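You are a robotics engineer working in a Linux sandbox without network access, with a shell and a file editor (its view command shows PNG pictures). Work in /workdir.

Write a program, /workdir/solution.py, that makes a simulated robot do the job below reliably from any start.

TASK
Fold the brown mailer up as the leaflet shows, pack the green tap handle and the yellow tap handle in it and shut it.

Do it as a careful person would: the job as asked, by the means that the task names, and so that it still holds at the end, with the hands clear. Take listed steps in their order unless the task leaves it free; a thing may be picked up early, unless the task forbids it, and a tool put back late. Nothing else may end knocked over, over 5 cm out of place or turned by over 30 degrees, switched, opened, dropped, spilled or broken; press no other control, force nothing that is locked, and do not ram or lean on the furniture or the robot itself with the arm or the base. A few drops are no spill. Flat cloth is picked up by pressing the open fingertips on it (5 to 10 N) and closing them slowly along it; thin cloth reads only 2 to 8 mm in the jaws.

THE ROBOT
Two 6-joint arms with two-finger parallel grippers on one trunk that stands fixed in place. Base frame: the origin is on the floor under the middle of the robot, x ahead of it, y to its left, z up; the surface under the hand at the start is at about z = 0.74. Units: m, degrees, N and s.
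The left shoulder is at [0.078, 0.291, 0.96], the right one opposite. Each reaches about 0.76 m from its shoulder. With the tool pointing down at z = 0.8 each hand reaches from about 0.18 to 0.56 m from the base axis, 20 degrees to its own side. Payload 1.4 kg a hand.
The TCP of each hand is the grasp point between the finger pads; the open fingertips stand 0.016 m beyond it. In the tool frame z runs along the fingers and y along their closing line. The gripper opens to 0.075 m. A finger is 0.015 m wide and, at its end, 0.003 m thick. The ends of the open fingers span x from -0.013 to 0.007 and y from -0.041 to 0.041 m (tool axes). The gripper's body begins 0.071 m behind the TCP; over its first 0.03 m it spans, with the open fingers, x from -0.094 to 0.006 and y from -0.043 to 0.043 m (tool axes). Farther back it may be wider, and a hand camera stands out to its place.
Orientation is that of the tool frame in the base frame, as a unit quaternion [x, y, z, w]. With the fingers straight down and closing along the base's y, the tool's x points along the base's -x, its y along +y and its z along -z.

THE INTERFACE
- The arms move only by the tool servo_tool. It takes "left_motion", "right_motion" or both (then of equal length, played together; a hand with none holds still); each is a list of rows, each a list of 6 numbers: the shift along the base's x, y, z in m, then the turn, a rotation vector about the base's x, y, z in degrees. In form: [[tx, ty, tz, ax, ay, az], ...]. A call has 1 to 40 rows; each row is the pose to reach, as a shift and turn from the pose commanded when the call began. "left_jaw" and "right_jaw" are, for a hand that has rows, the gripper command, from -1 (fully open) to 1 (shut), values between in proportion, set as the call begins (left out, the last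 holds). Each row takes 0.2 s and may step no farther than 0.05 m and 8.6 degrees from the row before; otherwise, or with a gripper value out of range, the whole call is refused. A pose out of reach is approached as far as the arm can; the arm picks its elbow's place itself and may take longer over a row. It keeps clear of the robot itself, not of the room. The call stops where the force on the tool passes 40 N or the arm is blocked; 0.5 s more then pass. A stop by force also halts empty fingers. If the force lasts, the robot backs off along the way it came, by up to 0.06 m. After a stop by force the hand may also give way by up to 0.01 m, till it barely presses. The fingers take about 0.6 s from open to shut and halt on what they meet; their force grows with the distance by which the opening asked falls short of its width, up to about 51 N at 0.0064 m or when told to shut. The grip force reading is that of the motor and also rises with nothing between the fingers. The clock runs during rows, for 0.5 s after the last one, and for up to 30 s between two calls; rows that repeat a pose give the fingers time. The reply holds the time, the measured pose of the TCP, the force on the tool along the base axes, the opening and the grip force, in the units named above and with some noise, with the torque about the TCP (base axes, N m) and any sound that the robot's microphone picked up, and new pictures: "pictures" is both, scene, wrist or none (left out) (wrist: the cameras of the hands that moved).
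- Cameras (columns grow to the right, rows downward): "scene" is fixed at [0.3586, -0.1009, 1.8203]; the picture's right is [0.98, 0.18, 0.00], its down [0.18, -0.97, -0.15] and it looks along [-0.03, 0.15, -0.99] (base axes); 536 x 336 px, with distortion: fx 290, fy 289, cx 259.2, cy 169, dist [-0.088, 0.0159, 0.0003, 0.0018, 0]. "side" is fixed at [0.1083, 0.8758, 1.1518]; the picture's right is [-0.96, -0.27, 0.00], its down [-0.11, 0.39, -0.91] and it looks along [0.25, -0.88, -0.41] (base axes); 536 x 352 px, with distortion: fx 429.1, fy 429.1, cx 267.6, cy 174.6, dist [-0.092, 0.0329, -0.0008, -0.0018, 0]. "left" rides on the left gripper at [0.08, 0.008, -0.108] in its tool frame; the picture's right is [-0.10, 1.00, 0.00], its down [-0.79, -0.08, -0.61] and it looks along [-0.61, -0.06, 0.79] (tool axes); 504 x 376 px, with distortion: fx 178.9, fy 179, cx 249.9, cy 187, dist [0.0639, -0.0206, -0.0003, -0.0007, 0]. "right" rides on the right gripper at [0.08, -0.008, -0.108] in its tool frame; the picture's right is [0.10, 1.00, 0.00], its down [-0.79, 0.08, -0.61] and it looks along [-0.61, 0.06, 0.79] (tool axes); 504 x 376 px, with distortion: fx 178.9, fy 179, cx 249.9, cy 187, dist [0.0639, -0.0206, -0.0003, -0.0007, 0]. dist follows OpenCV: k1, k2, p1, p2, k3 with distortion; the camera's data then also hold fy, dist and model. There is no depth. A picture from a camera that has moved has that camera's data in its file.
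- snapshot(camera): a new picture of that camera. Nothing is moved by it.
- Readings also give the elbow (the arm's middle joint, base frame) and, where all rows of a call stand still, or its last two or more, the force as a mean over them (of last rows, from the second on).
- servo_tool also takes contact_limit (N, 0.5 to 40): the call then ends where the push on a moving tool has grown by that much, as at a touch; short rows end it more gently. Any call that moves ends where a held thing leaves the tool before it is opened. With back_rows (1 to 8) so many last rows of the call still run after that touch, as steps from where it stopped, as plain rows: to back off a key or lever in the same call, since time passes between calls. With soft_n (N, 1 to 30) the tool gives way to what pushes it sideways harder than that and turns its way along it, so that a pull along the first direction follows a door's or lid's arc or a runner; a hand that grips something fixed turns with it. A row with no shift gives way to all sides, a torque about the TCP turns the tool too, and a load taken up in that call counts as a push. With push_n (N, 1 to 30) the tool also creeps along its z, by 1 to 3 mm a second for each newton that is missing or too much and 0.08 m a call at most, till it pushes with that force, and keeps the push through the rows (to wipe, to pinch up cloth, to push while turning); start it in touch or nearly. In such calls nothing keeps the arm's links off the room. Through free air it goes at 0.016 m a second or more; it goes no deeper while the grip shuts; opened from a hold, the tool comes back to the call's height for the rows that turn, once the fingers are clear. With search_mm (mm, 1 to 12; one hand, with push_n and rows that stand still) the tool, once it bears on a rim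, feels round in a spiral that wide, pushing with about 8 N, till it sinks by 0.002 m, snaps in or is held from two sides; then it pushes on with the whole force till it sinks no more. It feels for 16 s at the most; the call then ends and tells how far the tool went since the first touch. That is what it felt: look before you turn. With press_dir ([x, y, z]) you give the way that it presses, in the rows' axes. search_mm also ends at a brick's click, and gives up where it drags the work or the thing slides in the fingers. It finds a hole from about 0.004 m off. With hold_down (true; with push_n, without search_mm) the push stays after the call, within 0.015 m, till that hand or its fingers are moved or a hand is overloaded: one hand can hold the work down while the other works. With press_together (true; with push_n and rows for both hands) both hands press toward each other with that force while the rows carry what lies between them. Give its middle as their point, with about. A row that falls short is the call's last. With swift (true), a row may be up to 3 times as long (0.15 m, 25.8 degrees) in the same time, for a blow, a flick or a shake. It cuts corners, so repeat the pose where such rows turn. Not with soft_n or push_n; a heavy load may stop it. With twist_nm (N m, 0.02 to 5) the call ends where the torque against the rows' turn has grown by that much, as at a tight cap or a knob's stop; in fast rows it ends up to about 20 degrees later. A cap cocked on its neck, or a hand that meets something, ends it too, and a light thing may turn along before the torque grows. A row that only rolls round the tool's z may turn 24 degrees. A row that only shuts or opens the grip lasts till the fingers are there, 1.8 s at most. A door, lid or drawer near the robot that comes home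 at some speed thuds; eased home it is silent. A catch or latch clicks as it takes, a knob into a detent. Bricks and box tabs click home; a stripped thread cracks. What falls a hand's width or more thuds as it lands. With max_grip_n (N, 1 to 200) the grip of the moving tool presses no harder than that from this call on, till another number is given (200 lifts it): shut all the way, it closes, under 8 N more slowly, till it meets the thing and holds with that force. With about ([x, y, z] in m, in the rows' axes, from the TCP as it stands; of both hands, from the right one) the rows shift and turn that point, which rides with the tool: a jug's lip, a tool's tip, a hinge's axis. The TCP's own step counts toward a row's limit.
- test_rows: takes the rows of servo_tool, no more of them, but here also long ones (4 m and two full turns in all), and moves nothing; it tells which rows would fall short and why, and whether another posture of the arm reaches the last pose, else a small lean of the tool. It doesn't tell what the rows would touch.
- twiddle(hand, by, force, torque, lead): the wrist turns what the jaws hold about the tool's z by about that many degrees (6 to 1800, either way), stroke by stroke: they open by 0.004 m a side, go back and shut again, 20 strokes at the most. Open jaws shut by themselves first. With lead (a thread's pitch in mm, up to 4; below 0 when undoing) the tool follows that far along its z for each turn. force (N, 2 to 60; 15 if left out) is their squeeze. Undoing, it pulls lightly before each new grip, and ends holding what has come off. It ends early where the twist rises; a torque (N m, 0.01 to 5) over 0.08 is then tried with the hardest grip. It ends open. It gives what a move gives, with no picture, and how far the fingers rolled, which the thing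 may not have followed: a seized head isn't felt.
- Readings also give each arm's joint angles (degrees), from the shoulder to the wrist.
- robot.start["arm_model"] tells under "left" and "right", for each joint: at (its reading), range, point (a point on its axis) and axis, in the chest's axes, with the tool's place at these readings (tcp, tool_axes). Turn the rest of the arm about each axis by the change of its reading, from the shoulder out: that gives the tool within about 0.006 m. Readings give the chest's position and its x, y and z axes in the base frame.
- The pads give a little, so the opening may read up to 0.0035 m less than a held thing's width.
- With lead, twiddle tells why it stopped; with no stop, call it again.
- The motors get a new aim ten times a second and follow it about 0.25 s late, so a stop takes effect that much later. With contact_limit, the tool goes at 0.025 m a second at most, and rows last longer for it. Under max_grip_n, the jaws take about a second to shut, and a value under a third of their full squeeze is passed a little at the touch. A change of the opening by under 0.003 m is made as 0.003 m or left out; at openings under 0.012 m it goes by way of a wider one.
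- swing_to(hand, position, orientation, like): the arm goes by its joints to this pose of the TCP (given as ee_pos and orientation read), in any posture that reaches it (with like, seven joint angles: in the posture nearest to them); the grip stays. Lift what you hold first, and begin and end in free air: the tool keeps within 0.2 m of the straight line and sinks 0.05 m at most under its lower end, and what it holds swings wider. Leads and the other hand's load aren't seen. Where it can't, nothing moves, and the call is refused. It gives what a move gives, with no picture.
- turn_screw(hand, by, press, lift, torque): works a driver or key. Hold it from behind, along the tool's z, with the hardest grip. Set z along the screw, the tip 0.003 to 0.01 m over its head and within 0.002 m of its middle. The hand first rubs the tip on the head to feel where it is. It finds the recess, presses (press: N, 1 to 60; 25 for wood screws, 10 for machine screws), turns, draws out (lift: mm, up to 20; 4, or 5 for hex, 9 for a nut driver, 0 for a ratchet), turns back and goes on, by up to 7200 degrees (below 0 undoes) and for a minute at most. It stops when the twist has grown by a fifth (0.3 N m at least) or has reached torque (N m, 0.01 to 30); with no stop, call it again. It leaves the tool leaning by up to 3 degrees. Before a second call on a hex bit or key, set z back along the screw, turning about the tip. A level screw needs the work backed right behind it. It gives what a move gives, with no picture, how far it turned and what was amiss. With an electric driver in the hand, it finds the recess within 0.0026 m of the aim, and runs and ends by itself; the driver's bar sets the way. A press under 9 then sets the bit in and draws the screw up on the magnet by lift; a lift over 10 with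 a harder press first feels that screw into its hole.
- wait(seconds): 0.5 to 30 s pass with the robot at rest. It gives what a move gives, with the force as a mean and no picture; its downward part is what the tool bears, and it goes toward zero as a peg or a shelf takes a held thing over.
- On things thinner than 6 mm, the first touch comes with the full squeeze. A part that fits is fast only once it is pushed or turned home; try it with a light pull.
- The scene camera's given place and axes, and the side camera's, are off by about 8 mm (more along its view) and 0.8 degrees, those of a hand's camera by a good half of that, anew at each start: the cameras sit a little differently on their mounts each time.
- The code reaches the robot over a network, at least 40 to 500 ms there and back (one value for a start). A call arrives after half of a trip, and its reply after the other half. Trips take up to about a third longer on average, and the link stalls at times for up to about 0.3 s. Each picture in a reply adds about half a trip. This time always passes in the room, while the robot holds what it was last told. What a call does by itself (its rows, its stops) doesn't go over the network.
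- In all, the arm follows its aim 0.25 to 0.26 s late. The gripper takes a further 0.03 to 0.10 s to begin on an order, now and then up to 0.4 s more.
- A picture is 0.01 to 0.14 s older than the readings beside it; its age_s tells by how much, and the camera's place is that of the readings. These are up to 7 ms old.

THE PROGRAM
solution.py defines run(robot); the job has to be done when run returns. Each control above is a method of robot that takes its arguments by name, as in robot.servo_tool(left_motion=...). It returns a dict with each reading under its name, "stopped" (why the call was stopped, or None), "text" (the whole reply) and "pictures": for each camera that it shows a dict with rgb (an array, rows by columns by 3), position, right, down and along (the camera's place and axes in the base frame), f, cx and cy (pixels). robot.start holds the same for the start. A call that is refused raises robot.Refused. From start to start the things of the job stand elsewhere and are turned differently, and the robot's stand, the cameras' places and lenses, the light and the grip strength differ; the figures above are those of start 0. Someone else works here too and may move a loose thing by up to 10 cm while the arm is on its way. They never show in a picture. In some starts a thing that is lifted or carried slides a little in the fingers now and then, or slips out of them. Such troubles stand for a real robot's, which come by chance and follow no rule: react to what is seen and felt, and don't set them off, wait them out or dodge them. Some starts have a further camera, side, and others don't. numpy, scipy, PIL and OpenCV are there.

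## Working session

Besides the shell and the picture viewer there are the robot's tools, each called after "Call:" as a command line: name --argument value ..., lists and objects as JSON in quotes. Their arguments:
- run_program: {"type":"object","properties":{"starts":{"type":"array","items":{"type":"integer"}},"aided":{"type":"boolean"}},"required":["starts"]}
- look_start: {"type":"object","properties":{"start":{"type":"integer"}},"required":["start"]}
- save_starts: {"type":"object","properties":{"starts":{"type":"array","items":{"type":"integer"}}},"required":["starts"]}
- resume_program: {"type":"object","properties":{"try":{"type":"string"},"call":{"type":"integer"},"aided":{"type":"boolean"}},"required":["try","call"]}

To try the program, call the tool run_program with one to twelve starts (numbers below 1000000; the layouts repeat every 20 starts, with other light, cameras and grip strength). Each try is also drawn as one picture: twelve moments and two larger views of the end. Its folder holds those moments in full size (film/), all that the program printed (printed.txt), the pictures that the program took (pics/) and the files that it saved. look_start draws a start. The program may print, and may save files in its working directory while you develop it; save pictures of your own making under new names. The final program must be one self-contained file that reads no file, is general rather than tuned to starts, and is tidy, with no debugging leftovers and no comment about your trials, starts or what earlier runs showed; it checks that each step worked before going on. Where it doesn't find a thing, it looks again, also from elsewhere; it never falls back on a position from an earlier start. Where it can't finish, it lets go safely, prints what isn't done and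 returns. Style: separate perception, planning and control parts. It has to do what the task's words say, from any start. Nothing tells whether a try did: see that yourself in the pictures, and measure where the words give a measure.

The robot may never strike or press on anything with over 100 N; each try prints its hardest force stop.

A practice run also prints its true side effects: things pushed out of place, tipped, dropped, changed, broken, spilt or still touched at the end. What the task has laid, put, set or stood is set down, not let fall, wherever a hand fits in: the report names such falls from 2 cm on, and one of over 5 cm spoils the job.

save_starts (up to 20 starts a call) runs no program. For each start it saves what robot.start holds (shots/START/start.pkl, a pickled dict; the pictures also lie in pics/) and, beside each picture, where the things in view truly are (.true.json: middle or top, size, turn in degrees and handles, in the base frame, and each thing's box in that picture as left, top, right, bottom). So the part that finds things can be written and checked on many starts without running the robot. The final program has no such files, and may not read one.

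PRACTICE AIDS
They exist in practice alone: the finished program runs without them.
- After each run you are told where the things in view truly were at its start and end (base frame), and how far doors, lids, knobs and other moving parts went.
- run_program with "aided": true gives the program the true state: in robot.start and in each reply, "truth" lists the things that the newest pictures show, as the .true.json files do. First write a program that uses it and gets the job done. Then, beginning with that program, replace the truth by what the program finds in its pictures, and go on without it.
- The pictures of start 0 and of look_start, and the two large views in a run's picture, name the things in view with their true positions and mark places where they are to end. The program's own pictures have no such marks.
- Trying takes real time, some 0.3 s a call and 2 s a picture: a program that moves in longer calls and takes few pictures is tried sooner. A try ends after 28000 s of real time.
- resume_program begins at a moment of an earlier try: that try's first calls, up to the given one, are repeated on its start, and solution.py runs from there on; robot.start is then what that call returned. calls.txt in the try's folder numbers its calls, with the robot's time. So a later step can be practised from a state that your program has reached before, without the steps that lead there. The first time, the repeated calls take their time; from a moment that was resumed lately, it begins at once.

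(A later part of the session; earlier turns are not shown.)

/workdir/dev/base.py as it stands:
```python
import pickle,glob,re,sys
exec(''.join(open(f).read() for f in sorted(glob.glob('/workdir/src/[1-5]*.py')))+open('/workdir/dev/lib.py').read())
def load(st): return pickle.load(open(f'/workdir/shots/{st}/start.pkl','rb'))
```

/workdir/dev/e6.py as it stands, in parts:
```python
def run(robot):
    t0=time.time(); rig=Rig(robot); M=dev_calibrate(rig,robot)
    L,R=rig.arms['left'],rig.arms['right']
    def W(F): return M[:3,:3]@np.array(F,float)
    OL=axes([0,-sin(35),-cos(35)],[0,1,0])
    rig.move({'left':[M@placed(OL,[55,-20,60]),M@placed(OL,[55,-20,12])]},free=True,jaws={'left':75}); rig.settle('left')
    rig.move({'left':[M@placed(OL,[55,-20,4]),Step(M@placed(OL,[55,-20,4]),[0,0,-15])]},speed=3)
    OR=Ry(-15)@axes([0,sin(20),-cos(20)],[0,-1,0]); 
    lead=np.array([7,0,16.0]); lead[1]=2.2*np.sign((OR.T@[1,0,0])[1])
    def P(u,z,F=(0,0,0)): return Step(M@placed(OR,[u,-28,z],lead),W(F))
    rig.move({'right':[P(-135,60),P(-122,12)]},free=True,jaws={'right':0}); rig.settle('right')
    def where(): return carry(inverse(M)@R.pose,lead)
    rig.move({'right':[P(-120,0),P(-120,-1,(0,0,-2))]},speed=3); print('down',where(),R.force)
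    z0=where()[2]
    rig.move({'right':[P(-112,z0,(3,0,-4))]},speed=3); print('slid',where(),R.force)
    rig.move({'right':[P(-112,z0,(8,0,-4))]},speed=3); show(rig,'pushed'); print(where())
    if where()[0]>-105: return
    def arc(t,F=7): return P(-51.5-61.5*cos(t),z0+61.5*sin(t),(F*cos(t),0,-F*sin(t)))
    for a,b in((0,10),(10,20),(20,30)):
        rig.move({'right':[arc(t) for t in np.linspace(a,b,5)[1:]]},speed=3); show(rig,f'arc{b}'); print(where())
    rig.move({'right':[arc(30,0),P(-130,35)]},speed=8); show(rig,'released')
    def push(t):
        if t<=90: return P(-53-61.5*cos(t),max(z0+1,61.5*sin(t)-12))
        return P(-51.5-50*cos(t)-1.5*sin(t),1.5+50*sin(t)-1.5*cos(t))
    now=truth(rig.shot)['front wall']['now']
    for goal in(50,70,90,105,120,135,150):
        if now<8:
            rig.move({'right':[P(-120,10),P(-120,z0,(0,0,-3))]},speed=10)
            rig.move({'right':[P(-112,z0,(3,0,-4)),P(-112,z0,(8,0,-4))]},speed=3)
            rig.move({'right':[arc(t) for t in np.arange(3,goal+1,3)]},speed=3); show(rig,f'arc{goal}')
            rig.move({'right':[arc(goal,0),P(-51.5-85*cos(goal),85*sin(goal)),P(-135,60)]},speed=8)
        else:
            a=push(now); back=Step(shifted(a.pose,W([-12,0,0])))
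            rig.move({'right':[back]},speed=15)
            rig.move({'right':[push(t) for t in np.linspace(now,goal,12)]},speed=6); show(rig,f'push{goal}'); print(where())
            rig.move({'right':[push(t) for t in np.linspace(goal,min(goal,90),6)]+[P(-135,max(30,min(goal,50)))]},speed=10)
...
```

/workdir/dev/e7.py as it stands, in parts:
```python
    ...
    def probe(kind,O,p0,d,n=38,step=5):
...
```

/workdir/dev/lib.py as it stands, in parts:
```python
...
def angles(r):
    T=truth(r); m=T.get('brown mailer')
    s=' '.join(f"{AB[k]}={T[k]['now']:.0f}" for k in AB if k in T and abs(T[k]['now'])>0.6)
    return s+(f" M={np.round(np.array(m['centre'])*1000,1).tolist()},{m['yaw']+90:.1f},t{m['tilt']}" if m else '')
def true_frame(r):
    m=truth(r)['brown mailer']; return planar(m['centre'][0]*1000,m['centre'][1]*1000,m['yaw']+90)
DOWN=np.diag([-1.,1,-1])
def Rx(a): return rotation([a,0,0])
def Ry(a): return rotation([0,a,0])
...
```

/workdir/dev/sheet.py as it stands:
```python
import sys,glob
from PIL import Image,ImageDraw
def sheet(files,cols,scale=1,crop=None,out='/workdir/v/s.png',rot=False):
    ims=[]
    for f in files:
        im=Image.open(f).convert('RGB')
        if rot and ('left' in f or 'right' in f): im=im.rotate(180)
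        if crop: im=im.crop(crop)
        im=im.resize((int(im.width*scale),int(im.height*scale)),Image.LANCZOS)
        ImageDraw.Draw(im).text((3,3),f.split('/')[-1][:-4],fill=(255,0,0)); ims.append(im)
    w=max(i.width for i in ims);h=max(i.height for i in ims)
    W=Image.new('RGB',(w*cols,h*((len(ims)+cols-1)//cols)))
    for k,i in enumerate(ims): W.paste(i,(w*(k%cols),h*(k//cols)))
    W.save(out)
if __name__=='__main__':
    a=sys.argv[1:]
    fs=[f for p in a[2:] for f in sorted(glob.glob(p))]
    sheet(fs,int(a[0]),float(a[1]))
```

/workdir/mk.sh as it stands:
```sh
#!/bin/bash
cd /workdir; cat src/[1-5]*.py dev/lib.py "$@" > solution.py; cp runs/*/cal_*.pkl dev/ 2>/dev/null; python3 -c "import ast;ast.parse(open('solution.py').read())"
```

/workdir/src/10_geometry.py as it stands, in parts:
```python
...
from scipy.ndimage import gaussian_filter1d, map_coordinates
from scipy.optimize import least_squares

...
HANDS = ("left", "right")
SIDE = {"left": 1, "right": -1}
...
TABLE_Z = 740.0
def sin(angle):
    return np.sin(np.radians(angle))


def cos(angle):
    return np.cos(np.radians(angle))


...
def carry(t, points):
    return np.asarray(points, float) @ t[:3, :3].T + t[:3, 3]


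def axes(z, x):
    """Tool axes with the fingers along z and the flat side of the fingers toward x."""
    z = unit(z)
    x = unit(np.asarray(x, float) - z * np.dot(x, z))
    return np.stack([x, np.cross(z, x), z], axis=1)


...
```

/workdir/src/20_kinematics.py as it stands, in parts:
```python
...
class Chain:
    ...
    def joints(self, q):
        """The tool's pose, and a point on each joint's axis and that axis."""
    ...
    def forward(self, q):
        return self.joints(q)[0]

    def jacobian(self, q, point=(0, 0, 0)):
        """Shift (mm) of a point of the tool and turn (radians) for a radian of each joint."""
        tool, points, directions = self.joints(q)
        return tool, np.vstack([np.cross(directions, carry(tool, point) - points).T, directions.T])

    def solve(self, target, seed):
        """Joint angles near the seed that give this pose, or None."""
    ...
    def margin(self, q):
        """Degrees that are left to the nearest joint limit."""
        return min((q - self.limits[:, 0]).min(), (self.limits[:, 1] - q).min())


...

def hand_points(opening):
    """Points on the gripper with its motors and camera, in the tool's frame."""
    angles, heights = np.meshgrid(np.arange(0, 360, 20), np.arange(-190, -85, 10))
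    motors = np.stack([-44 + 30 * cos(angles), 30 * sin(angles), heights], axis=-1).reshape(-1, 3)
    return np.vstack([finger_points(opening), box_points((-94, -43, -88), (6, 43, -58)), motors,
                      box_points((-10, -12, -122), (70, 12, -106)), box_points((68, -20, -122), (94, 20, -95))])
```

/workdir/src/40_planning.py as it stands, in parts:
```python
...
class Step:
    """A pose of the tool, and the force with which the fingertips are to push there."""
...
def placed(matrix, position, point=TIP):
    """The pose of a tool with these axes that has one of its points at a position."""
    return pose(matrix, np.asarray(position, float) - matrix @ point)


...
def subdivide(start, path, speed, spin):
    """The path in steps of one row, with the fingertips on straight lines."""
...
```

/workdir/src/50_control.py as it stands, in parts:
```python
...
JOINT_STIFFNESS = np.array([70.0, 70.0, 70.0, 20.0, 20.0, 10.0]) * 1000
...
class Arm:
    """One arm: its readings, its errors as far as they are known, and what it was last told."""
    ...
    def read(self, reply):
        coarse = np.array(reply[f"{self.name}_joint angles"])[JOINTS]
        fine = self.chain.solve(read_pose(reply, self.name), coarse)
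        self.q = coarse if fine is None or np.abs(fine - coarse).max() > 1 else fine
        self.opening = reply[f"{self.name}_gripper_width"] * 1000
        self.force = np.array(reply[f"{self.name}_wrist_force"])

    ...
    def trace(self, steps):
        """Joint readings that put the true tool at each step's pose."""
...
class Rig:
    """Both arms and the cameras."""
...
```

Call:
run_program --starts '[14]' --aided true

```text
start 14: the program ran to its end; ended at 56 s after 41 calls; force stops 0; side effects: none; picture: runs/019_start14/film.png
truly, at the start (base frame, m): brown mailer middle [0.44, -0.005, 0.741], turned -91.0 degrees; green tap handle middle [0.519, 0.356, 0.749], turned -148.0 degrees; brown mailer inside top [0.444, -0.005, 0.743], turned -91.0 degrees; yellow tap handle middle [0.611, -0.375, 0.749], turned 21.0 degrees; brown mailer left front ear middle [0.361, 0.119, 0.741], turned to -0.0 degrees (shut 90.0, open 0.0); brown mailer front wall middle [0.358, -0.003, 0.741], turned to 0.0 degrees (shut 90.0, open 0.0); brown mailer left outer wall middle [0.442, 0.129, 0.741], turned to -0.0 degrees (shut 90.0, open 0.0); brown mailer left wall top middle [0.443, 0.163, 0.741], turned to -0.0 degrees (shut 90.0, open 0.0); brown mailer left inner wall middle [0.443, 0.196, 0.741], turned to -0.0 degrees (shut 90.0, open 0.0); brown mailer left back ear middle [0.522, 0.116, 0.741], turned to 0.0 degrees (shut 90.0, open 0.0); brown mailer back wall middle [0.522, -0.006, 0.741], turned to -0.0 degrees (shut 90.0, open 0.0); brown mailer right front ear middle [0.357, -0.126, 0.741], turned to -0.0 degrees (shut 90.0, open 0.0); brown mailer right outer wall middle [0.437, -0.139, 0.741], turned to -0.0 degrees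 (shut 90.0, open 0.0); brown mailer left lid wing middle [0.604, 0.107, 0.741], turned to 0.0 degrees (shut 90.0, open 0.0); brown mailer right wall top middle [0.437, -0.173, 0.741], turned to -0.0 degrees (shut 90.0, open 0.0); brown mailer lid middle [0.602, -0.008, 0.741], turned to -0.0 degrees (shut 90.0, open 0.0)
truly, at the end (base frame, m): brown mailer middle [0.441, -0.004, 0.742], turned -91.0 degrees; green tap handle middle [0.519, 0.356, 0.749], turned -148.0 degrees; brown mailer inside top [0.445, -0.004, 0.743], turned -91.0 degrees; yellow tap handle middle [0.611, -0.375, 0.749], turned 21.0 degrees; brown mailer front wall middle [0.359, -0.003, 0.742], turned to -0.0 degrees (shut 90.0, open 0.0); brown mailer right front ear middle [0.358, -0.125, 0.742], turned to 0.0 degrees (shut 90.0, open 0.0); brown mailer right outer wall middle [0.438, -0.138, 0.742], turned to 0.0 degrees (shut 90.0, open 0.0); brown mailer left front ear middle [0.362, 0.12, 0.742], turned to 0.0 degrees (shut 90.0, open 0.0); brown mailer right wall top middle [0.437, -0.172, 0.742], turned to -0.0 degrees (shut 90.0, open 0.0); brown mailer back wall middle [0.523, -0.006, 0.741], turned to 0.0 degrees (shut 90.0, open 0.0); brown mailer left inner wall middle [0.444, 0.196, 0.742], turned to -0.0 degrees (shut 90.0, open 0.0); brown mailer left outer wall middle [0.443, 0.13, 0.742], turned to 0.0 degrees (shut 90.0, open 0.0); brown mailer right inner wall middle [0.437, -0.205, 0.742], turned to -0.0 degrees (shut 90.0, open 0.0); brown mailer right back ear middle [0.519, -0.128, 0.742], turned to 0.0 degrees (shut 90.0, open 0.0); brown mailer left wall top middle [0.444, 0.164, 0.742], turned to -0.0 degrees (shut 90.0, open 0.0); brown mailer left back ear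 middle [0.523, 0.117, 0.742], turned to 0.0 degrees (shut 90.0, open 0.0)
truly, parts that move: brown mailer left front ear turns from 90 (shut) to 0 (open) degrees: -0 at the start, -0 to -0 on the way, 0 at the end; brown mailer front wall turns from 90 (shut) to 0 (open) degrees: 0 at the start, 0 to 0 on the way, -0 at the end; brown mailer left outer wall turns from 90 (shut) to 0 (open) degrees: -0 at the start, -0 to -0 on the way, 0 at the end; brown mailer left wall top turns from 90 (shut) to 0 (open) degrees: -0 at the start, -0 to -0 on the way, -0 at the end; brown mailer left inner wall turns from 90 (shut) to 0 (open) degrees: -0 at the start, -0 to -0 on the way, -0 at the end; brown mailer left back ear turns from 90 (shut) to 0 (open) degrees: 0 at the start, 0 to 0 on the way, 0 at the end; brown mailer back wall turns from 90 (shut) to 0 (open) degrees: -0 at the start, -0 to -0 on the way, 0 at the end; brown mailer right front ear turns from 90 (shut) to 0 (open) degrees: -0 at the start, -0 to -0 on the way, 0 at the end
hover (array([-132.68,  -24.18,    7.7 ]), array([-134.38,  -26.84,   12.63]), 136)
down (array([-133.59,  -25.65,   -2.71]), array([-136.  ,  -28.62,    0.9 ]), 135) [0.6 0.6 4.4]
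hover (array([-125.04,  -26.17,    8.02]), array([-126.38,  -28.94,   12.51]), 132)
down (array([-124.57,  -25.86,   -2.54]), array([-126.22,  -28.92,    0.71]), 122) [-1.   1.2  5.2]
hover (array([-119.14,  -25.63,    7.34]), array([-120.25,  -28.32,   11.46]), 122)
down (array([-119.45,  -26.25,   -2.51]), array([-121.35,  -28.63,    0.59]), 111) [-0.9 -1.2  5.5]
hover (array([-115.52,  -26.52,    8.74]), array([-115.76,  -28.07,   11.71]), 119)
down (array([-115.66,  -26.16,   -2.3 ]), array([-117.2 ,  -28.53,    0.54]), 108) [ 0.  -0.3  5.6]
hover (array([-111.69,  -27.13,    8.73]), array([-111.98,  -28.48,   11.75]), 111)
down (array([-111.83,  -26.96,   -2.16]), array([-113.38,  -29.09,    0.49]), 104) [-0.1 -0.2  6.2]
hover (array([-100.23,  -25.29,    8.38]), array([-100.32,  -28.2 ,   12.25]), 110)
down (array([-102.15,  -24.97,    2.33]), array([-102.13,  -29.49,    2.61]), 99) [-1.3 -1.5  8.1]
```

```bash
cd /workdir; python3 dev/sheet.py 2 0.75 'runs/019_start14/d1[01]*.png' 'runs/019_start14/d125.png'
```

```text
(no output)
```

View /workdir/v/s.png

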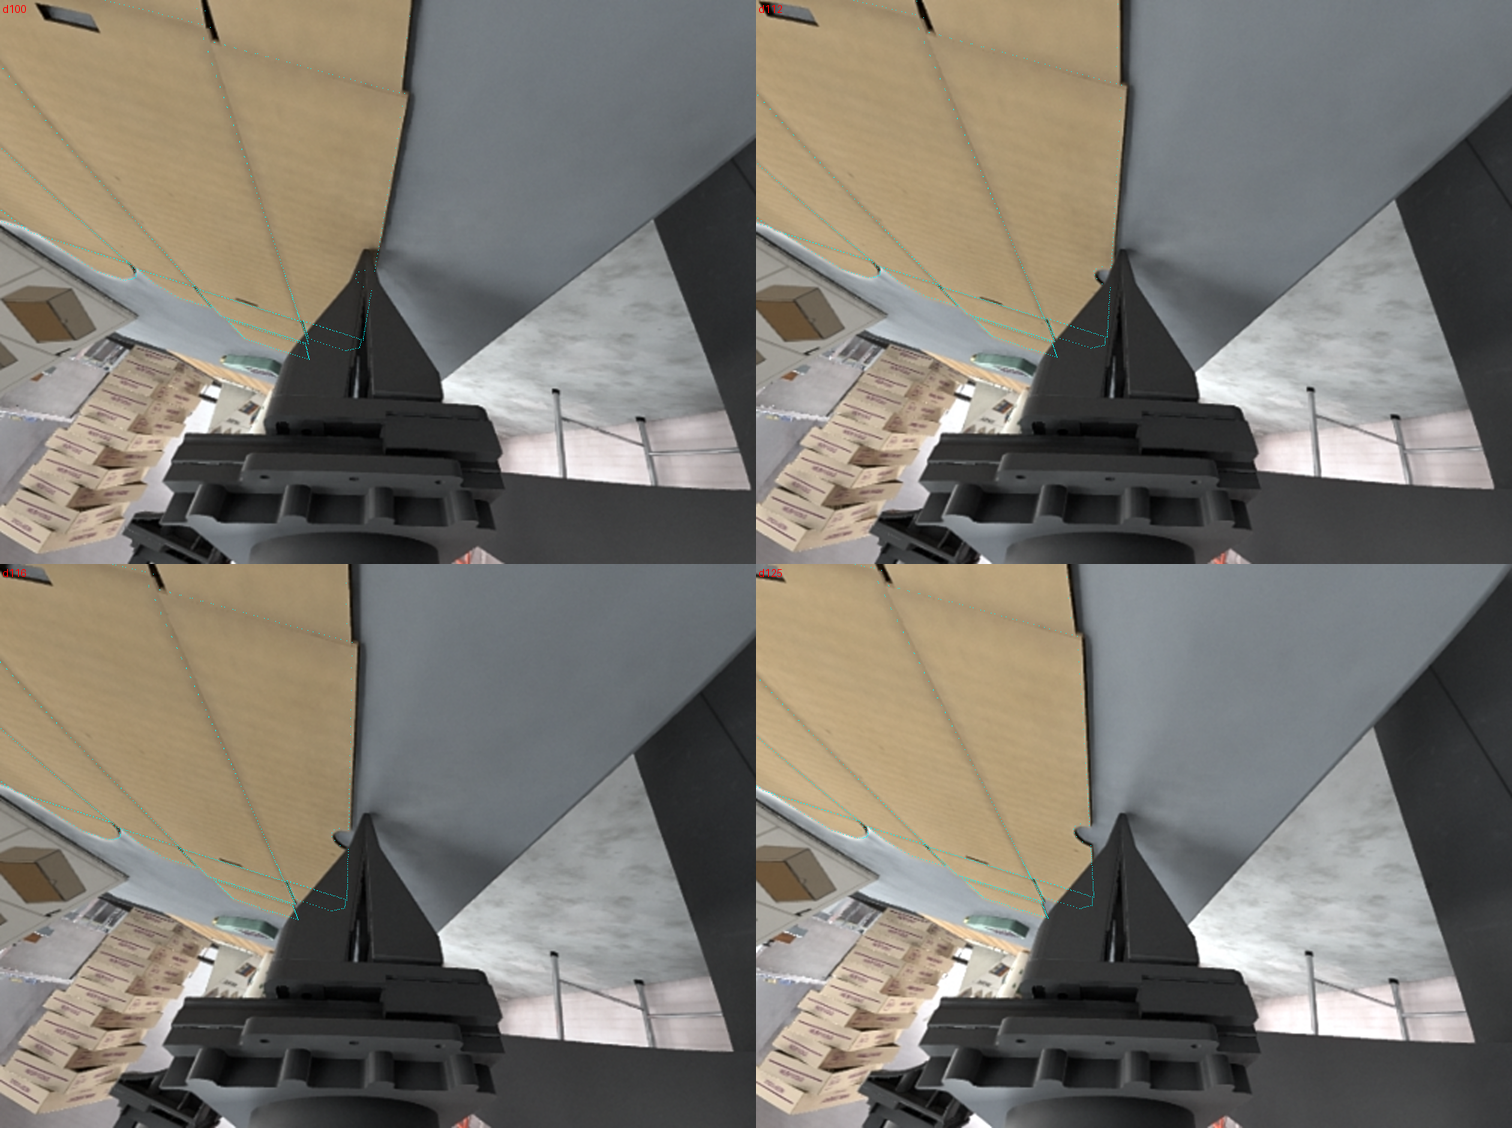

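```bash
cd /workdir/dev; cat > a7.py <<'EOF'
from base import *
s=load(14);A={h:Arm(h,s) for h in HANDS}
def rep(label,h,O,p,d,pt):
    a=A[h];t=placed(O,p,np.array(pt,float));q=a.q
    for st in subdivide(Step(a.pose),[t],30,6):
        q=a.chain.solve(st.pose,q)
        if q is None: print(label,'none');return
    J=a.chain.jacobian(q,pt)[1][:3];C=J@np.diag(1/JOINT_STIFFNESS)@J.T;K=np.linalg.inv(C);F=K@d
    print(f'{label:40s} k={F@d:.2f} down/along={-F[2]/(F@d):5.2f} Czx/Czz={C[2]@d/C[2,2]:5.2f} margin={a.chain.margin(q):.0f}',np.linalg.eigvalsh(C))
X=np.array([1,0,0.]);Y=np.array([0,1,0.])
for x in(327,220):
  for ch in(15,5,0,-10):
    for ln in(0,20): rep(f'front x={x} closed chisel{ch} lean{ln}','right',Ry(-ch)@axes([0,sin(ln),-cos(ln)],[0,-1,0]),[x,-30,740],X,[7,0,16])
  O=Ry(-6)@axes([0,0,-1],[0,-1,0]);sg=-np.sign((O.T@X)[1]);rep('front open','right',O,[x,-30,740],X,[7,37*sg,16])
for ch in(25,15,6,0,-10):
    O=axes([0,-sin(ch),-cos(ch)],[-1,0,0]);rep(f'side open {ch}','left',O,[330,233,740],-Y,[0,37,16]);rep(f'side closed {ch}','left',O,[330,233,740],-Y,[0,0,16])
    rep(f'back ear closed {ch}','left',O,[390,146,740],-Y,[0,0,16]);rep(f'front ear closed {ch}','left',Ry(25)@O,[240,146,740],-Y,[0,0,16])
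EOF
python3 a7.py
```

```text
front x=327 closed chisel15 lean0        k=0.33 down/along= 0.67 Czx/Czz= 0.69 margin=63 [1.34 3.85 7.41]
front x=327 closed chisel15 lean20       k=0.38 down/along= 1.05 Czx/Czz= 0.87 margin=49 [0.78 3.9  8.89]
front x=327 closed chisel5 lean0         k=0.27 down/along= 0.55 Czx/Czz= 0.60 margin=53 [1.61 3.89 7.16]
front x=327 closed chisel5 lean20        k=0.27 down/along= 0.91 Czx/Czz= 0.84 margin=57 [1.01 3.91 8.57]
front x=327 closed chisel0 lean0         k=0.24 down/along= 0.46 Czx/Czz= 0.53 margin=47 [1.77 3.9  6.95]
front x=327 closed chisel0 lean20        k=0.24 down/along= 0.79 Czx/Czz= 0.78 margin=62 [1.15 3.91 8.3 ]
front x=327 closed chisel-10 lean0       k=0.22 down/along= 0.27 Czx/Czz= 0.32 margin=35 [2.12 3.91 6.37]
front x=327 closed chisel-10 lean20      k=0.20 down/along= 0.50 Czx/Czz= 0.58 margin=57 [1.46 3.89 7.61]
front open                               k=0.23 down/along= 0.44 Czx/Czz= 0.49 margin=50 [1.83 4.11 6.83]
front x=220 closed chisel15 lean0        k=0.38 down/along= 0.59 Czx/Czz= 0.61 margin=56 [1.09 3.26 7.06]
front x=220 closed chisel15 lean20       k=0.44 down/along= 1.05 Czx/Czz= 0.76 margin=34 [0.55 3.27 8.39]
front x=220 closed chisel5 lean0         k=0.31 down/along= 0.44 Czx/Czz= 0.52 margin=59 [1.25 3.28 7.05]
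front x=220 closed chisel5 lean20        k=0.32 down/along= 0.84 Czx/Czz= 0.77 margin=39 [0.66 3.29 8.35]
front x=220 closed chisel0 lean0         k=0.29 down/along= 0.33 Czx/Czz= 0.44 margin=56 [1.34 3.29 6.96]
front x=220 closed chisel0 lean20        k=0.28 down/along= 0.67 Czx/Czz= 0.74 margin=42 [0.74 3.29 8.21]
front x=220 closed chisel-10 lean0       k=0.26 down/along= 0.11 Czx/Czz= 0.22 margin=48 [1.54 3.29 6.62]
front x=220 closed chisel-10 lean20      k=0.24 down/along= 0.26 Czx/Czz= 0.56 margin=49 [0.92 3.26 7.76]
front open                               k=0.27 down/along= 0.30 Czx/Czz= 0.40 margin=58 [1.38 3.46 6.94]
side open 25                             k=0.39 down/along= 0.48 Czx/Czz= 0.42 margin=51 [1.   3.01 7.17]
side closed 25                           k=0.46 down/along= 0.55 Czx/Czz= 0.46 margin=51 [0.97 2.9  6.57]
back ear closed 25                       k=0.38 down/along= 0.53 Czx/Czz= 0.46 margin=62 [1.3  3.64 6.82]
front ear closed 25                      k=0.62 down/along= 0.49 Czx/Czz= 0.44 margin=53 [0.96 2.59 5.47]
side open 15                             k=0.34 down/along= 0.31 Czx/Czz= 0.33 margin=52 [1.04 3.05 7.26]
side closed 15                           k=0.40 down/along= 0.46 Czx/Czz= 0.41 margin=51 [0.99 2.93 6.91]
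back ear closed 15                       k=0.32 down/along= 0.47 Czx/Czz= 0.45 margin=58 [1.42 3.69 7.01]
front ear closed 15                      k=0.48 down/along= 0.43 Czx/Czz= 0.35 margin=49 [1.11 2.61 5.62]
side open 6                              k=0.32 down/along= 0.09 Czx/Czz= 0.18 margin=54 [1.1  3.06 7.14]
side closed 6                            k=0.35 down/along= 0.30 Czx/Czz= 0.33 margin=52 [1.03 2.95 7.04]
back ear closed 6                        k=0.28 down/along= 0.36 Czx/Czz= 0.39 margin=53 [1.56 3.72 6.99]
front ear closed 6                       k=0.40 down/along= 0.31 Czx/Czz= 0.20 margin=44 [1.27 2.63 5.64]
side open 0                              k=0.31 down/along=-0.05 Czx/Czz= 0.07 margin=56 [1.15 3.06 6.97]
side closed 0                            k=0.33 down/along= 0.16 Czx/Czz= 0.24 margin=53 [1.07 2.95 7.03]
back ear closed 0                        k=0.26 down/along= 0.27 Czx/Czz= 0.33 margin=49 [1.67 3.73 6.88]
front ear closed 0                       k=0.36 down/along= 0.21 Czx/Czz= 0.08 margin=40 [1.38 2.63 5.59]
side open -10                            k=0.32 down/along=-0.25 Czx/Czz=-0.14 margin=55 [1.26 3.06 6.53]
side closed -10                          k=0.32 down/along=-0.07 Czx/Czz= 0.05 margin=56 [1.16 2.95 6.83]
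back ear closed -10                      k=0.25 down/along= 0.11 Czx/Czz= 0.19 margin=42 [1.87 3.73 6.5 ]
front ear closed -10                     k=0.33 down/along= 0.02 Czx/Czz=-0.10 margin=34 [1.57 2.63 5.41]
```

```bash
cd /workdir; python3 - <<'EOF'
s=open('dev/e6.py').read()
s=s.replace("[55,-20","[85,-20").replace("OR=Ry(-15)@axes([0,sin(20),-cos(20)],[0,-1,0])","OR=axes([0,0,-1],[0,-1,0])").replace("lead=np.array([7,0,16.0])","lead=np.array([1.5,0,16.0])")
s=s.replace("P(-112,z0,(3,0,-4))","P(-108,z0,(2,0,-2))").replace("P(-112,z0,(8,0,-4))","P(-110,z0,(8,0,-3))").replace("P(-120,-1,(0,0,-2))","P(-120,0,(0,0,-2))").replace("P(-120,z0,(0,0,-3))","P(-120,z0,(0,0,-2))").replace("where()[0]>-105","where()[0]>-102")
open('dev/e6.py','w').write(s)
EOF
./mk.sh dev/e6.py
```

```text
(no output)
```

Call:
run_program --starts '[14]' --aided true

```text
start 14: the program crashed; ended at 18 s after 7 calls; force stops 0; side effects: handle box is still touched; handle box lid is still touched; picture: runs/020_start14/film.png
truly, at the start (base frame, m): brown mailer middle [0.44, -0.005, 0.741], turned -91.0 degrees; green tap handle middle [0.519, 0.356, 0.749], turned -148.0 degrees; brown mailer inside top [0.444, -0.005, 0.743], turned -91.0 degrees; yellow tap handle middle [0.611, -0.375, 0.749], turned 21.0 degrees; brown mailer left front ear middle [0.361, 0.119, 0.741], turned to -0.0 degrees (shut 90.0, open 0.0); brown mailer front wall middle [0.358, -0.003, 0.741], turned to 0.0 degrees (shut 90.0, open 0.0); brown mailer left outer wall middle [0.442, 0.129, 0.741], turned to -0.0 degrees (shut 90.0, open 0.0); brown mailer left wall top middle [0.443, 0.163, 0.741], turned to -0.0 degrees (shut 90.0, open 0.0); brown mailer left inner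 wall middle [0.443, 0.196, 0.741], turned to -0.0 degrees (shut 90.0, open 0.0); brown mailer left back ear middle [0.522, 0.116, 0.741], turned to 0.0 degrees (shut 90.0, open 0.0); brown mailer back wall middle [0.522, -0.006, 0.741], turned to -0.0 degrees (shut 90.0, open 0.0); brown mailer right front ear middle [0.357, -0.126, 0.741], turned to -0.0 degrees (shut 90.0, open 0.0); brown mailer right outer wall middle [0.437, -0.139, 0.741], turned to -0.0 degrees (shut 90.0, open 0.0); brown mailer left lid wing middle [0.604, 0.107, 0.741], turned to 0.0 degrees (shut 90.0, open 0.0); brown mailer right wall top middle [0.437, -0.173, 0.741], turned to -0.0 degrees (shut 90.0, open 0.0); brown mailer lid middle [0.602, -0.008, 0.741], turned to -0.0 degrees (shut 90.0, open 0.0)
truly, at the end (base frame, m): brown mailer middle [0.44, -0.005, 0.741], turned -91.0 degrees; green tap handle middle [0.519, 0.356, 0.749], turned -148.0 degrees; brown mailer inside top [0.444, -0.005, 0.743], turned -91.0 degrees; yellow tap handle middle [0.611, -0.375, 0.749], turned 21.0 degrees; brown mailer back wall middle [0.522, -0.007, 0.741], turned to -0.0 degrees (shut 90.0, open 0.0); brown mailer lid middle [0.602, -0.008, 0.741], turned to 0.0 degrees (shut 90.0, open 0.0); brown mailer front wall middle [0.358, -0.004, 0.742], turned to -0.0 degrees (shut 90.0, open 0.0); brown mailer right front ear middle [0.357, -0.126, 0.742], turned to 0.0 degrees (shut 90.0, open 0.0); brown mailer right back ear middle [0.518, -0.129, 0.742], turned to 0.1 degrees (shut 90.0, open 0.0); brown mailer left back ear middle [0.523, 0.116, 0.742], turned to 0.1 degrees (shut 90.0, open 0.0); brown mailer right lid wing middle [0.6, -0.122, 0.742], turned to 0.1 degrees (shut 90.0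, open 0.0); brown mailer left lid wing middle [0.605, 0.106, 0.742], turned to 0.1 degrees (shut 90.0, open 0.0); brown mailer right outer wall middle [0.438, -0.139, 0.742], turned to 0.0 degrees (shut 90.0, open 0.0); brown mailer tuck flap middle [0.679, -0.009, 0.741], turned to -0.0 degrees (shut 90.0, open 0.0); brown mailer left outer wall middle [0.442, 0.129, 0.742], turned to 0.0 degrees (shut 90.0, open 0.0); brown mailer right wall top middle [0.437, -0.173, 0.742], turned to -0.0 degrees (shut 90.0, open 0.0)
truly, parts that move: brown mailer left front ear turns from 90 (shut) to 0 (open) degrees: -0 at the start, -0 to -0 on the way, -0 at the end; brown mailer front wall turns from 90 (shut) to 0 (open) degrees: 0 at the start, 0 to 0 on the way, -0 at the end; brown mailer left outer wall turns from 90 (shut) to 0 (open) degrees: -0 at the start, -0 to -0 on the way, 0 at the end; brown mailer left wall top turns from 90 (shut) to 0 (open) degrees: -0 at the start, -0 to -0 on the way, -0 at the end; brown mailer left inner wall turns from 90 (shut) to 0 (open) degrees: -0 at the start, -0 to -0 on the way, -0 at the end; brown mailer left back ear turns from 90 (shut) to 0 (open) degrees: 0 at the start, 0 to 0.1 on the way, 0.1 at the end; brown mailer back wall turns from 90 (shut) to 0 (open) degrees: -0 at the start, -0 to -0 on the way, -0 at the end; brown mailer right front ear turns from 90 (shut) to 0 (open) degrees: -0 at the start, -0 to -0 on the way, 0 at the end
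['right hand out of reach, approached as far as the arm can: row 14 (row 14: the arm would meet the other arm; short by 0.008 m and 2.0 degrees)']
Traceback (most recent call last):
  File "solution.py", line 729, in run
    rig.move({'right':[P(-135,60),P(-122,12)]},free=True,jaws={'right':0}); rig.settle('right')
    ~~~~~~~~^^^^^^^^^^^^^^^^^^^^^^^^^^^^^^^^^^^^^^^^^^^^^^^^^^^^^^^^^^^^^^
  File "solution.py", line 610, in move
    self.play(aims, options)
    ~~~~~~~~~^^^^^^^^^^^^^^^
  File "solution.py", line 639, in play
    raise Trouble(f"a move ended early: {reply['stopped'] or 'out of reach'}")
<run_path>.Trouble: a move ended early: out of reach
```

```bash
cd /workdir; sed -i 's/^from scipy.optimize import least_squares/from scipy.optimize import least_squares\nfrom scipy.spatial import cKDTree/' src/10_geometry.py; cat >> src/20_kinematics.py <<'EOF'
def link_balls(chain, q):
    """Middles and radii of balls that cover the arm's links and wrist motors."""
    _, points, directions = chain.joints(q)
    middles = [*np.linspace(points[1], points[2], 8), *np.linspace(points[2], points[3], 10),
               points[3] + 15 * directions[3], points[3] - 15 * directions[3],
               *(points[4] + reach * directions[4] for reach in (-40, -15, 10, 32))]
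    return np.array(middles), np.array([45.0] * 8 + [40.0] * 12 + [38.0] * 4)


class Shape:
    """What an arm fills of the room at some joint angles."""

    def __init__(self, chain, q, opening):
        self.hand = carry(chain.forward(q), hand_cloud(int(round(opening / 5)) * 5))
        self.middles, self.radii = link_balls(chain, q)

    def gap(self, other):
        tree = cKDTree(other.hand)
        return min(tree.query(self.hand, distance_upper_bound=60)[0].min(),
                   (tree.query(self.middles)[0] - self.radii).min(),
                   (cKDTree(self.hand).query(other.middles)[0] - other.radii).min(),
                   (np.linalg.norm(self.middles[:, None] - other.middles, axis=2)
                    - self.radii[:, None] - other.radii).min())

    def gap_to(self, distance):
        """The gap to a thing, given the function for the distance of points from it."""
        return min(distance(self.hand).min(), (distance(self.middles[8:]) - self.radii[8:]).min())


def trunk_distance(points):
    """Distance from the space that the robot keeps free before its trunk."""
    beyond = np.stack([points[:, 0] - 165.0, points[:, 2] - 915.0, np.abs(points[:, 1]) - 450.0], axis=1)
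    return np.linalg.norm(np.maximum(beyond, 0), axis=1) + np.minimum(beyond.max(axis=1), 0)


EOF
python3 - <<'EOF'
s=open('/workdir/src/20_kinematics.py').read()
s=s.replace("def hand_points(opening):","@lru_cache\ndef hand_cloud(opening):")
open('/workdir/src/20_kinematics.py','w').write(s)
s=open('/workdir/src/10_geometry.py').read()
s="from functools import lru_cache\n\n"+s
open('/workdir/src/10_geometry.py','w').write(s)
EOF
cat > dev/a6.py <<'EOF'
from base import *
s=load(3);A={h:Arm(h,s) for h in HANDS};log=pickle.load(open('/workdir/runs/016_start3/probe.pkl','rb'))
G=[];P=[]
for kind,Q,ql,ol,orr,text in log:
    m=re.search(r"\(row (\d+): ([^;]*); short by ([\d.]+)",text)
    if not m or int(m[1])<2: continue
    S=Shape(A['right'].chain,Q[int(m[1])-1],orr)
    if kind=='plat': P.append(S.gap_to(trunk_distance))
    else: G.append(S.gap(Shape(A['left'].chain,ql,ol)))
print(np.sort(G).round());print(np.sort(P).round())
EOF
cd dev; python3 a6.py
```

```text
[-35. -31. -27. -26. -26. -25. -25. -24. -24. -23. -23. -21. -21. -20. -20. -19. -19. -19. -19. -18. -18. -17. -17. -17. -17. -17. -17. -16. -16. -16. -16. -16. -15. -15. -15. -15. -15. -14. -14.
 -13. -13. -13. -13. -13. -12. -12. -12. -12. -12. -12. -12. -12. -11. -11. -11. -10. -10. -10.  -9.  -9.  -9.  -9.  -9.  -8.  -8.  -8.  -7.  -7.  -6.  -6.  -5.  -4.  -4.  -4.  -3.  -3.  -2.  -1.
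   1.   1.   1.   2.  79.]
[-65. -56. -54. -54. -53. -49. -46. -46. -45. -43. -43. -42. -41. -40. -38. -37. -36. -36. -35. -35. -34. -33. -33. -33. -33. -33. -33. -32. -32. -31. -31. -31. -29. -28. -27. -27. -27. -26. -26.
 -26. -25. -25. -25. -25. -25. -25. -24. -24. -23. -22. -22. -21. -21. -21. -21. -21. -20. -20. -20. -19. -19. -19. -19. -19. -19. -18. -18. -18. -18. -18. -17. -17. -16. -16. -16. -16. -16. -16.
 -16. -15. -15. -15. -15. -14. -14. -13. -13. -13. -13. -13. -12. -12. -11. -11. -11. -10.  -9.  -9.  -9.  -9.  -9.  -8.  -7.  -7.  -7.  -7.  -5.  -4.  -1.   1.]
```

```bash
cd /workdir; cat > dev/dry.py <<'EOF'
"""usage: dry.py start file...  : runs run(robot) kinematically and reports tight spots"""
import sys,json,traceback
from base import *
import base
st=int(sys.argv[1]);S=load(st)
T=[]
for f in glob.glob(f'/workdir/shots/{st}/pics/*.true.json'):
    t=json.load(open(f));T+=t if isinstance(t,list) else t['things']
S['truth']=T
class Fake:
    start=S
    class Refused(Exception):pass
G=base.__dict__
class Dry(Rig):
    dry=True
    def call(s,*a,**k): return s.reply
    def look(s,c): s.shot=S;return None
    def play(s,aims,options): s.aims=aims
    def grip(s,h,o,**k): s.arms[h].opening=o
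    def move(s,paths,speed=30.,spin=6.,jaws=None,**k):
        for h,o in (jaws or {}).items(): s.arms[h].opening=o
        Q={h:s.arms[h].trace(subdivide(Step(s.arms[h].target,s.arms[h].push),p,speed,spin)) for h,p in paths.items()}
        n=max(map(len,Q.values()));gap=tr=low=mg=999
        Rig.move(s,paths,speed,spin,jaws,**{**k,'free':False})
        for i in range(n):
            q={h:Q[h][min(i,len(Q[h])-1)] if h in Q else s.arms[h].goal for h in HANDS}
            sh={h:Shape(a.chain,q[h]+a.offsets,a.opening) for h,a in s.arms.items()}
            gap=min(gap,sh['left'].gap(sh['right']))
            for h in Q:
                a=s.arms[h];tr=min(tr,sh[h].gap_to(trunk_distance),Shape(a.chain,s.aims[h][i],a.opening).gap_to(trunk_distance));mg=min(mg,a.chain.margin(s.aims[h][i]))
                c=hand_cloud(int(round(a.opening/5))*5);low=min(low,sh[h].hand[c[:,2]<-30,2].min()-TABLE_Z)
        for h in Q: a=s.arms[h];a.q=a.goal.copy();a.aim=s.aims[h][-1]
        if gap<12 or tr<5 or low<10 or mg<5 or os.environ.get('ALL'):
            fr=[f for f in traceback.extract_stack() if f.filename in sys.argv[2:]]
            print('line',[f.lineno for f in fr],list(Q),f'arms {gap:.0f} trunk {tr:.0f} low {low:.0f} joint {mg:.0f}')
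RigOrig=Rig
G['Rig']=Dry
G['show']=lambda *a,**k:None
def fake_cal(rig,robot,n=0):
    M=true_frame(S);rig.move({h:[M@placed(DOWN,[-30,SIDE[h]*330,130])] for h in HANDS});return M
G['dev_calibrate']=fake_cal
for f in sys.argv[2:]: exec(compile(open(f).read(),f,'exec'),G)
G['run'](Fake)
EOF
sed -i "s/now=truth(rig.shot)\['front wall'\]\['now'\]/now=truth(rig.shot)['front wall']['now']+30*hasattr(rig,'dry')/" dev/e6.py; cd dev; python3 dry.py 14 e6.py 2>&1 | grep -v '^\[' | head -30
```

```text
line [11] ['right'] arms -8 trunk 93 low 62 joint 30
down [-120.    -28.01   -0.  ] [ 0.4  0.4 -0.1]
slid [-108.  -28.   -0.] [ 0.4  0.4 -0.1]
line [20] ['right'] arms 9 trunk 118 low 63 joint 47
line [20] ['right'] arms -1 trunk 121 low 74 joint 45
line [21] ['right'] arms -1 trunk 97 low 81 joint 41
Traceback (most recent call last):
  File "/workdir/dev/dry.py", line 43, in <module>
    G['run'](Fake)
    ~~~~~~~~^^^^^^
  File "e6.py", line 25, in run
    now=truth(rig.shot)['front wall']['now']+30*hasattr(rig,'dry')
              ^^^^^^^^
AttributeError: 'Dry' object has no attribute 'shot'
```

```bash
cd /workdir; sed -i 's/    dry=True/    dry=True;shot=S/' dev/dry.py; sed -i 's/\[85,-20/[85,0/g; s/\[u,-28,z\]/[u,-55,z]/; s/sin(35),-cos(35)/sin(40),-cos(40)/; s/0,0,-15\]/0,0,-20]/' dev/e6.py; cd dev; python3 dry.py 14 e6.py 2>&1 | grep -v '^\[' | head -30
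```

```text
down [-120.01  -55.01   -0.  ] [ 0.4  0.4 -0.1]
slid [-108.  -55.   -0.] [ 0.4  0.4 -0.1]
line [35] ['right'] arms 6 trunk 115 low 69 joint 39
line [36] ['right'] arms 6 trunk 91 low 96 joint 39
line [35] ['right'] arms -13 trunk 115 low 69 joint 35
line [36] ['right'] arms -13 trunk 91 low 99 joint 36
line [35] ['right'] arms -23 trunk 115 low 69 joint 34
line [36] ['right'] arms -23 trunk 91 low 99 joint 34
line [35] ['right'] arms -30 trunk 115 low 69 joint 33
line [36] ['right'] arms -30 trunk 91 low 96 joint 34
line [35] ['right'] arms -31 trunk 115 low 69 joint 32
line [36] ['right'] arms -31 trunk 91 low 88 joint 33
line [35] ['right'] arms -31 trunk 115 low 69 joint 32
line [36] ['right'] arms -31 trunk 91 low 78 joint 32
```

```bash
cd /workdir; python3 - <<'EOF'
s=open('dev/e6.py').read()
s=s.replace("def P(u,z,F=(0,0,0)): return Step(M@placed(OR,[u,-55,z],lead),W(F))","def P(u,z,F=(0,0,0)): return Step(M@placed(Rx(np.clip((u+108)*0.8,0,35))@OR,[u,-55,z],lead),W(F))")
open('dev/e6.py','w').write(s)
EOF
cd dev; python3 dry.py 14 e6.py 2>&1 | grep -v '^\[' | head -30; cd ..; ./mk.sh dev/e6.py
```

```text
down [-120.01  -55.01   -0.  ] [ 0.4  0.4 -0.1]
slid [-108.  -55.   -0.] [ 0.4  0.4 -0.1]
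```

Call:
run_program --starts '[14]' --aided true

```text
start 14: the program ran to its end; ended at 242 s after 74 calls; force stops 0; side effects: handle box is still touched; handle box lid is still touched; picture: runs/021_start14/film.png
truly, at the start (base frame, m): brown mailer middle [0.44, -0.005, 0.741], turned -91.0 degrees; green tap handle middle [0.519, 0.356, 0.749], turned -148.0 degrees; brown mailer inside top [0.444, -0.005, 0.743], turned -91.0 degrees; yellow tap handle middle [0.611, -0.375, 0.749], turned 21.0 degrees; brown mailer left front ear middle [0.361, 0.119, 0.741], turned to -0.0 degrees (shut 90.0, open 0.0); brown mailer front wall middle [0.358, -0.003, 0.741], turned to 0.0 degrees (shut 90.0, open 0.0); brown mailer left outer wall middle [0.442, 0.129, 0.741], turned to -0.0 degrees (shut 90.0, open 0.0); brown mailer left wall top middle [0.443, 0.163, 0.741], turned to -0.0 degrees (shut 90.0, open 0.0); brown mailer left inner wall middle [0.443, 0.196, 0.741], turned to -0.0 degrees (shut 90.0, open 0.0); brown mailer left back ear middle [0.522, 0.116, 0.741], turned to 0.0 degrees (shut 90.0, open 0.0); brown mailer back wall middle [0.522, -0.006, 0.741], turned to -0.0 degrees (shut 90.0, open 0.0); brown mailer right front ear middle [0.357, -0.126, 0.741], turned to -0.0 degrees (shut 90.0, open 0.0); brown mailer right outer wall middle [0.437, -0.139, 0.741], turned to -0.0 degrees (shut 90.0, open 0.0); brown mailer left lid wing middle [0.604, 0.107, 0.741], turned to 0.0 degrees (shut 90.0, open 0.0); brown mailer right wall top middle [0.437, -0.173, 0.741], turned to -0.0 degrees (shut 90.0, open 0.0); brown mailer lid middle [0.602, -0.008, 0.741], turned to -0.0 degrees (shut 90.0, open 0.0)
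truly, at the end (base frame, m): brown mailer middle [0.442, -0.007, 0.741], turned -91.0 degrees; green tap handle middle [0.519, 0.356, 0.749], turned -148.0 degrees; brown mailer inside top [0.446, -0.007, 0.743], turned -91.0 degrees; yellow tap handle middle [0.611, -0.375, 0.749], turned 21.0 degrees; brown mailer back wall middle [0.524, -0.008, 0.741], turned to -0.0 degrees (shut 90.0, open 0.0); brown mailer lid middle [0.604, -0.009, 0.741], turned to 0.0 degrees (shut 90.0, open 0.0); brown mailer front wall middle [0.36, -0.005, 0.742], turned to 0.8 degrees (shut 90.0, open 0.0); brown mailer left back ear middle [0.524, 0.115, 0.742], turned to 0.2 degrees (shut 90.0, open 0.0); brown mailer right front ear middle [0.36, -0.128, 0.742], turned to -0.0 degrees (shut 90.0, open 0.0); brown mailer left lid wing middle [0.606, 0.105, 0.742], turned to 0.2 degrees (shut 90.0, open 0.0); brown mailer right back ear middle [0.521, -0.13, 0.742], turned to 0.2 degrees (shut 90.0, open 0.0); brown mailer left outer wall middle [0.444, 0.127, 0.742], turned to 0.3 degrees (shut 90.0, open 0.0); brown mailer right lid wing middle [0.603, -0.123, 0.742], turned to 0.2 degrees (shut 90.0, open 0.0); brown mailer tuck flap middle [0.681, -0.01, 0.741], turned to -0.0 degrees (shut 90.0, open 0.0); brown mailer right outer wall middle [0.44, -0.141, 0.742], turned to 0.2 degrees (shut 90.0, open 0.0); brown mailer left wall top middle [0.444, 0.161, 0.742], turned to -0.0 degrees (shut 90.0, open 0.0)
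truly, parts that move: brown mailer left front ear turns from 90 (shut) to 0 (open) degrees: -0 at the start, -0 to -0 on the way, -0 at the end; brown mailer front wall turns from 90 (shut) to 0 (open) degrees: 0 at the start, 0 to 1.8 on the way, 0.8 at the end; brown mailer left outer wall turns from 90 (shut) to 0 (open) degrees: -0 at the start, -0 to 0.5 on the way, 0.3 at the end; brown mailer left wall top turns from 90 (shut) to 0 (open) degrees: -0 at the start, -0 to -0 on the way, -0 at the end; brown mailer left inner wall turns from 90 (shut) to 0 (open) degrees: -0 at the start, -0 to -0 on the way, -0 at the end; brown mailer left back ear turns from 90 (shut) to 0 (open) degrees: 0 at the start, 0 to 0.2 on the way, 0.2 at the end; brown mailer back wall turns from 90 (shut) to 0 (open) degrees: -0 at the start, -0 to 2.3 on the way, -0 at the end; brown mailer right front ear turns from 90 (shut) to 0 (open) degrees: -0 at the start, -0 to -0 on the way, -0 at the end
   -0.85] [-2.  -0.4  1.9]
pushed |  M=[440.0, -5.0, 742.0],-1.0,t0 | l:miss[4.9, -1.2, 4.5] F[-3, 2, 23] r:miss[-2.0, 3.2, -0.6] F[-5, 0, 0]
[-107.94  -58.17   -0.17]
arc10 | B=2 F=2 M=[441.0, -5.0, 744.0],-1.0,t2 | l:miss[4.9, -1.1, 4.4] F[-2, 2, 22] r:miss[-4.5, 3.2, 1.0] F[-3, 2, -1]
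[-107.5   -58.12    8.92]
arc20 | F=1 M=[440.0, -5.0, 741.0],-1.0,t0 | l:miss[4.9, -1.2, 4.4] F[-2, 3, 23] r:miss[-23.7, -4.9, -3.1] F[2, 2, 1]
[-85.72 -49.58  23.52]
arc30 | F=1 M=[440.0, -5.0, 741.0],-1.0,t0 | l:miss[4.7, -1.0, 4.6] F[-2, 3, 21] r:miss[-23.4, -2.1, 0.5] F[0, 0, -1]
[-81.41 -52.36  29.6 ]
released | F=1 M=[441.0, -5.0, 741.0],-1.0,t0 | l:miss[4.7, -1.0, 4.6] F[-2, 3, 22] r:miss[1.5, 2.6, 0.2] F[0, -1, -1]
arc50 | F=1 M=[441.0, -6.0, 741.0],-1.0,t0 | l:miss[4.2, -0.8, 4.1] F[-2, 2, 23] r:miss[-13.8, 3.5, 6.1] F[0, 0, 0]
  released | F=1 M=[441.0, -6.0, 741.0],-1.0,t0 | l:miss[4.2, -0.7, 4.1] F[-2, 2, 22] r:miss[-0.6, -0.9, 0.9] F[-1, 0, 0]
arc70 | F=1 M=[441.0, -6.0, 741.0],-1.0,t0 | l:miss[4.0, -0.7, 4.1] F[-1, 3, 22] r:miss[2.7, 10.7, 14.1] F[0, 0, 0]
  released | F=1 M=[441.0, -6.0, 741.0],-1.0,t0 | l:miss[4.0, -0.7, 4.0] F[-2, 2, 21] r:miss[-0.2, -0.2, 0.1] F[0, -1, 0]
arc90 | F=1 M=[441.0, -6.0, 741.0],-1.0,t0 | l:miss[3.8, -0.5, 4.0] F[0, 2, 22] r:miss[20.3, 14.1, 22.5] F[-1, 0, -1]
  released | F=1 M=[441.0, -6.0, 741.0],-1.0,t0 | l:miss[3.8, -0.5, 4.0] F[-1, 3, 22] r:miss[0.2, -2.0, -0.3] F[1, 1, 1]
arc105 | F=1 M=[442.0, -6.0, 741.0],-1.0,t0 | l:miss[3.6, -0.5, 4.1] F[-2, 3, 23] r:miss[29.8, 12.9, 25.1] F[1, 0, 1]
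  released | F=1 M=[442.0, -6.0, 741.0],-1.0,t0 | l:miss[3.6, -0.4, 4.1] F[-2, 2, 22] r:miss[1.2, -0.3, -0.5] F[0, -1, 0]
arc120 | F=1 M=[442.0, -6.0, 741.0],-1.0,t0 | l:miss[3.5, -0.3, 4.0] F[0, 3, 22] r:miss[39.4, 12.4, 26.5] F[1, 0, 0]
  released | F=1 M=[442.0, -6.0, 741.0],-1.0,t0 | l:miss[3.4, -0.3, 4.0] F[-1, 2, 22] r:miss[2.1, 0.2, 0.2] F[-1, -2, 0]
arc135 | F=1 M=[442.0, -6.0, 741.0],-1.0,t0 | l:miss[3.3, -0.1, 3.9] F[-1, 3, 22] r:miss[45.6, 11.2, 26.8] F[-1, 0, 0]
  released | F=1 M=[442.0, -6.0, 741.0],-1.0,t0 | l:miss[3.3, -0.1, 3.9] F[-1, 3, 22] r:miss[1.4, -0.2, -0.8] F[0, 0, 0]
arc150 | F=1 M=[442.0, -6.0, 741.0],-1.0,t0 | l:miss[3.2, -0.0, 3.9] F[-1, 2, 22] r:miss[48.0, 6.3, 23.5] F[0, 1, 0]
  released | F=1 M=[442.0, -6.0, 741.0],-1.0,t0 | l:miss[3.2, 0.1, 3.9] F[-1, 2, 22] r:miss[0.4, -0.8, 0.1] F[0, 0, 0]
waited | F=1 M=[442.0, -7.0, 741.0],-1.0,t0 | l:miss[3.1, 0.1, 3.9] F[-1, 3, 21] r:miss[0.5, -0.5, 0.2] F[0, 0, 0]
```

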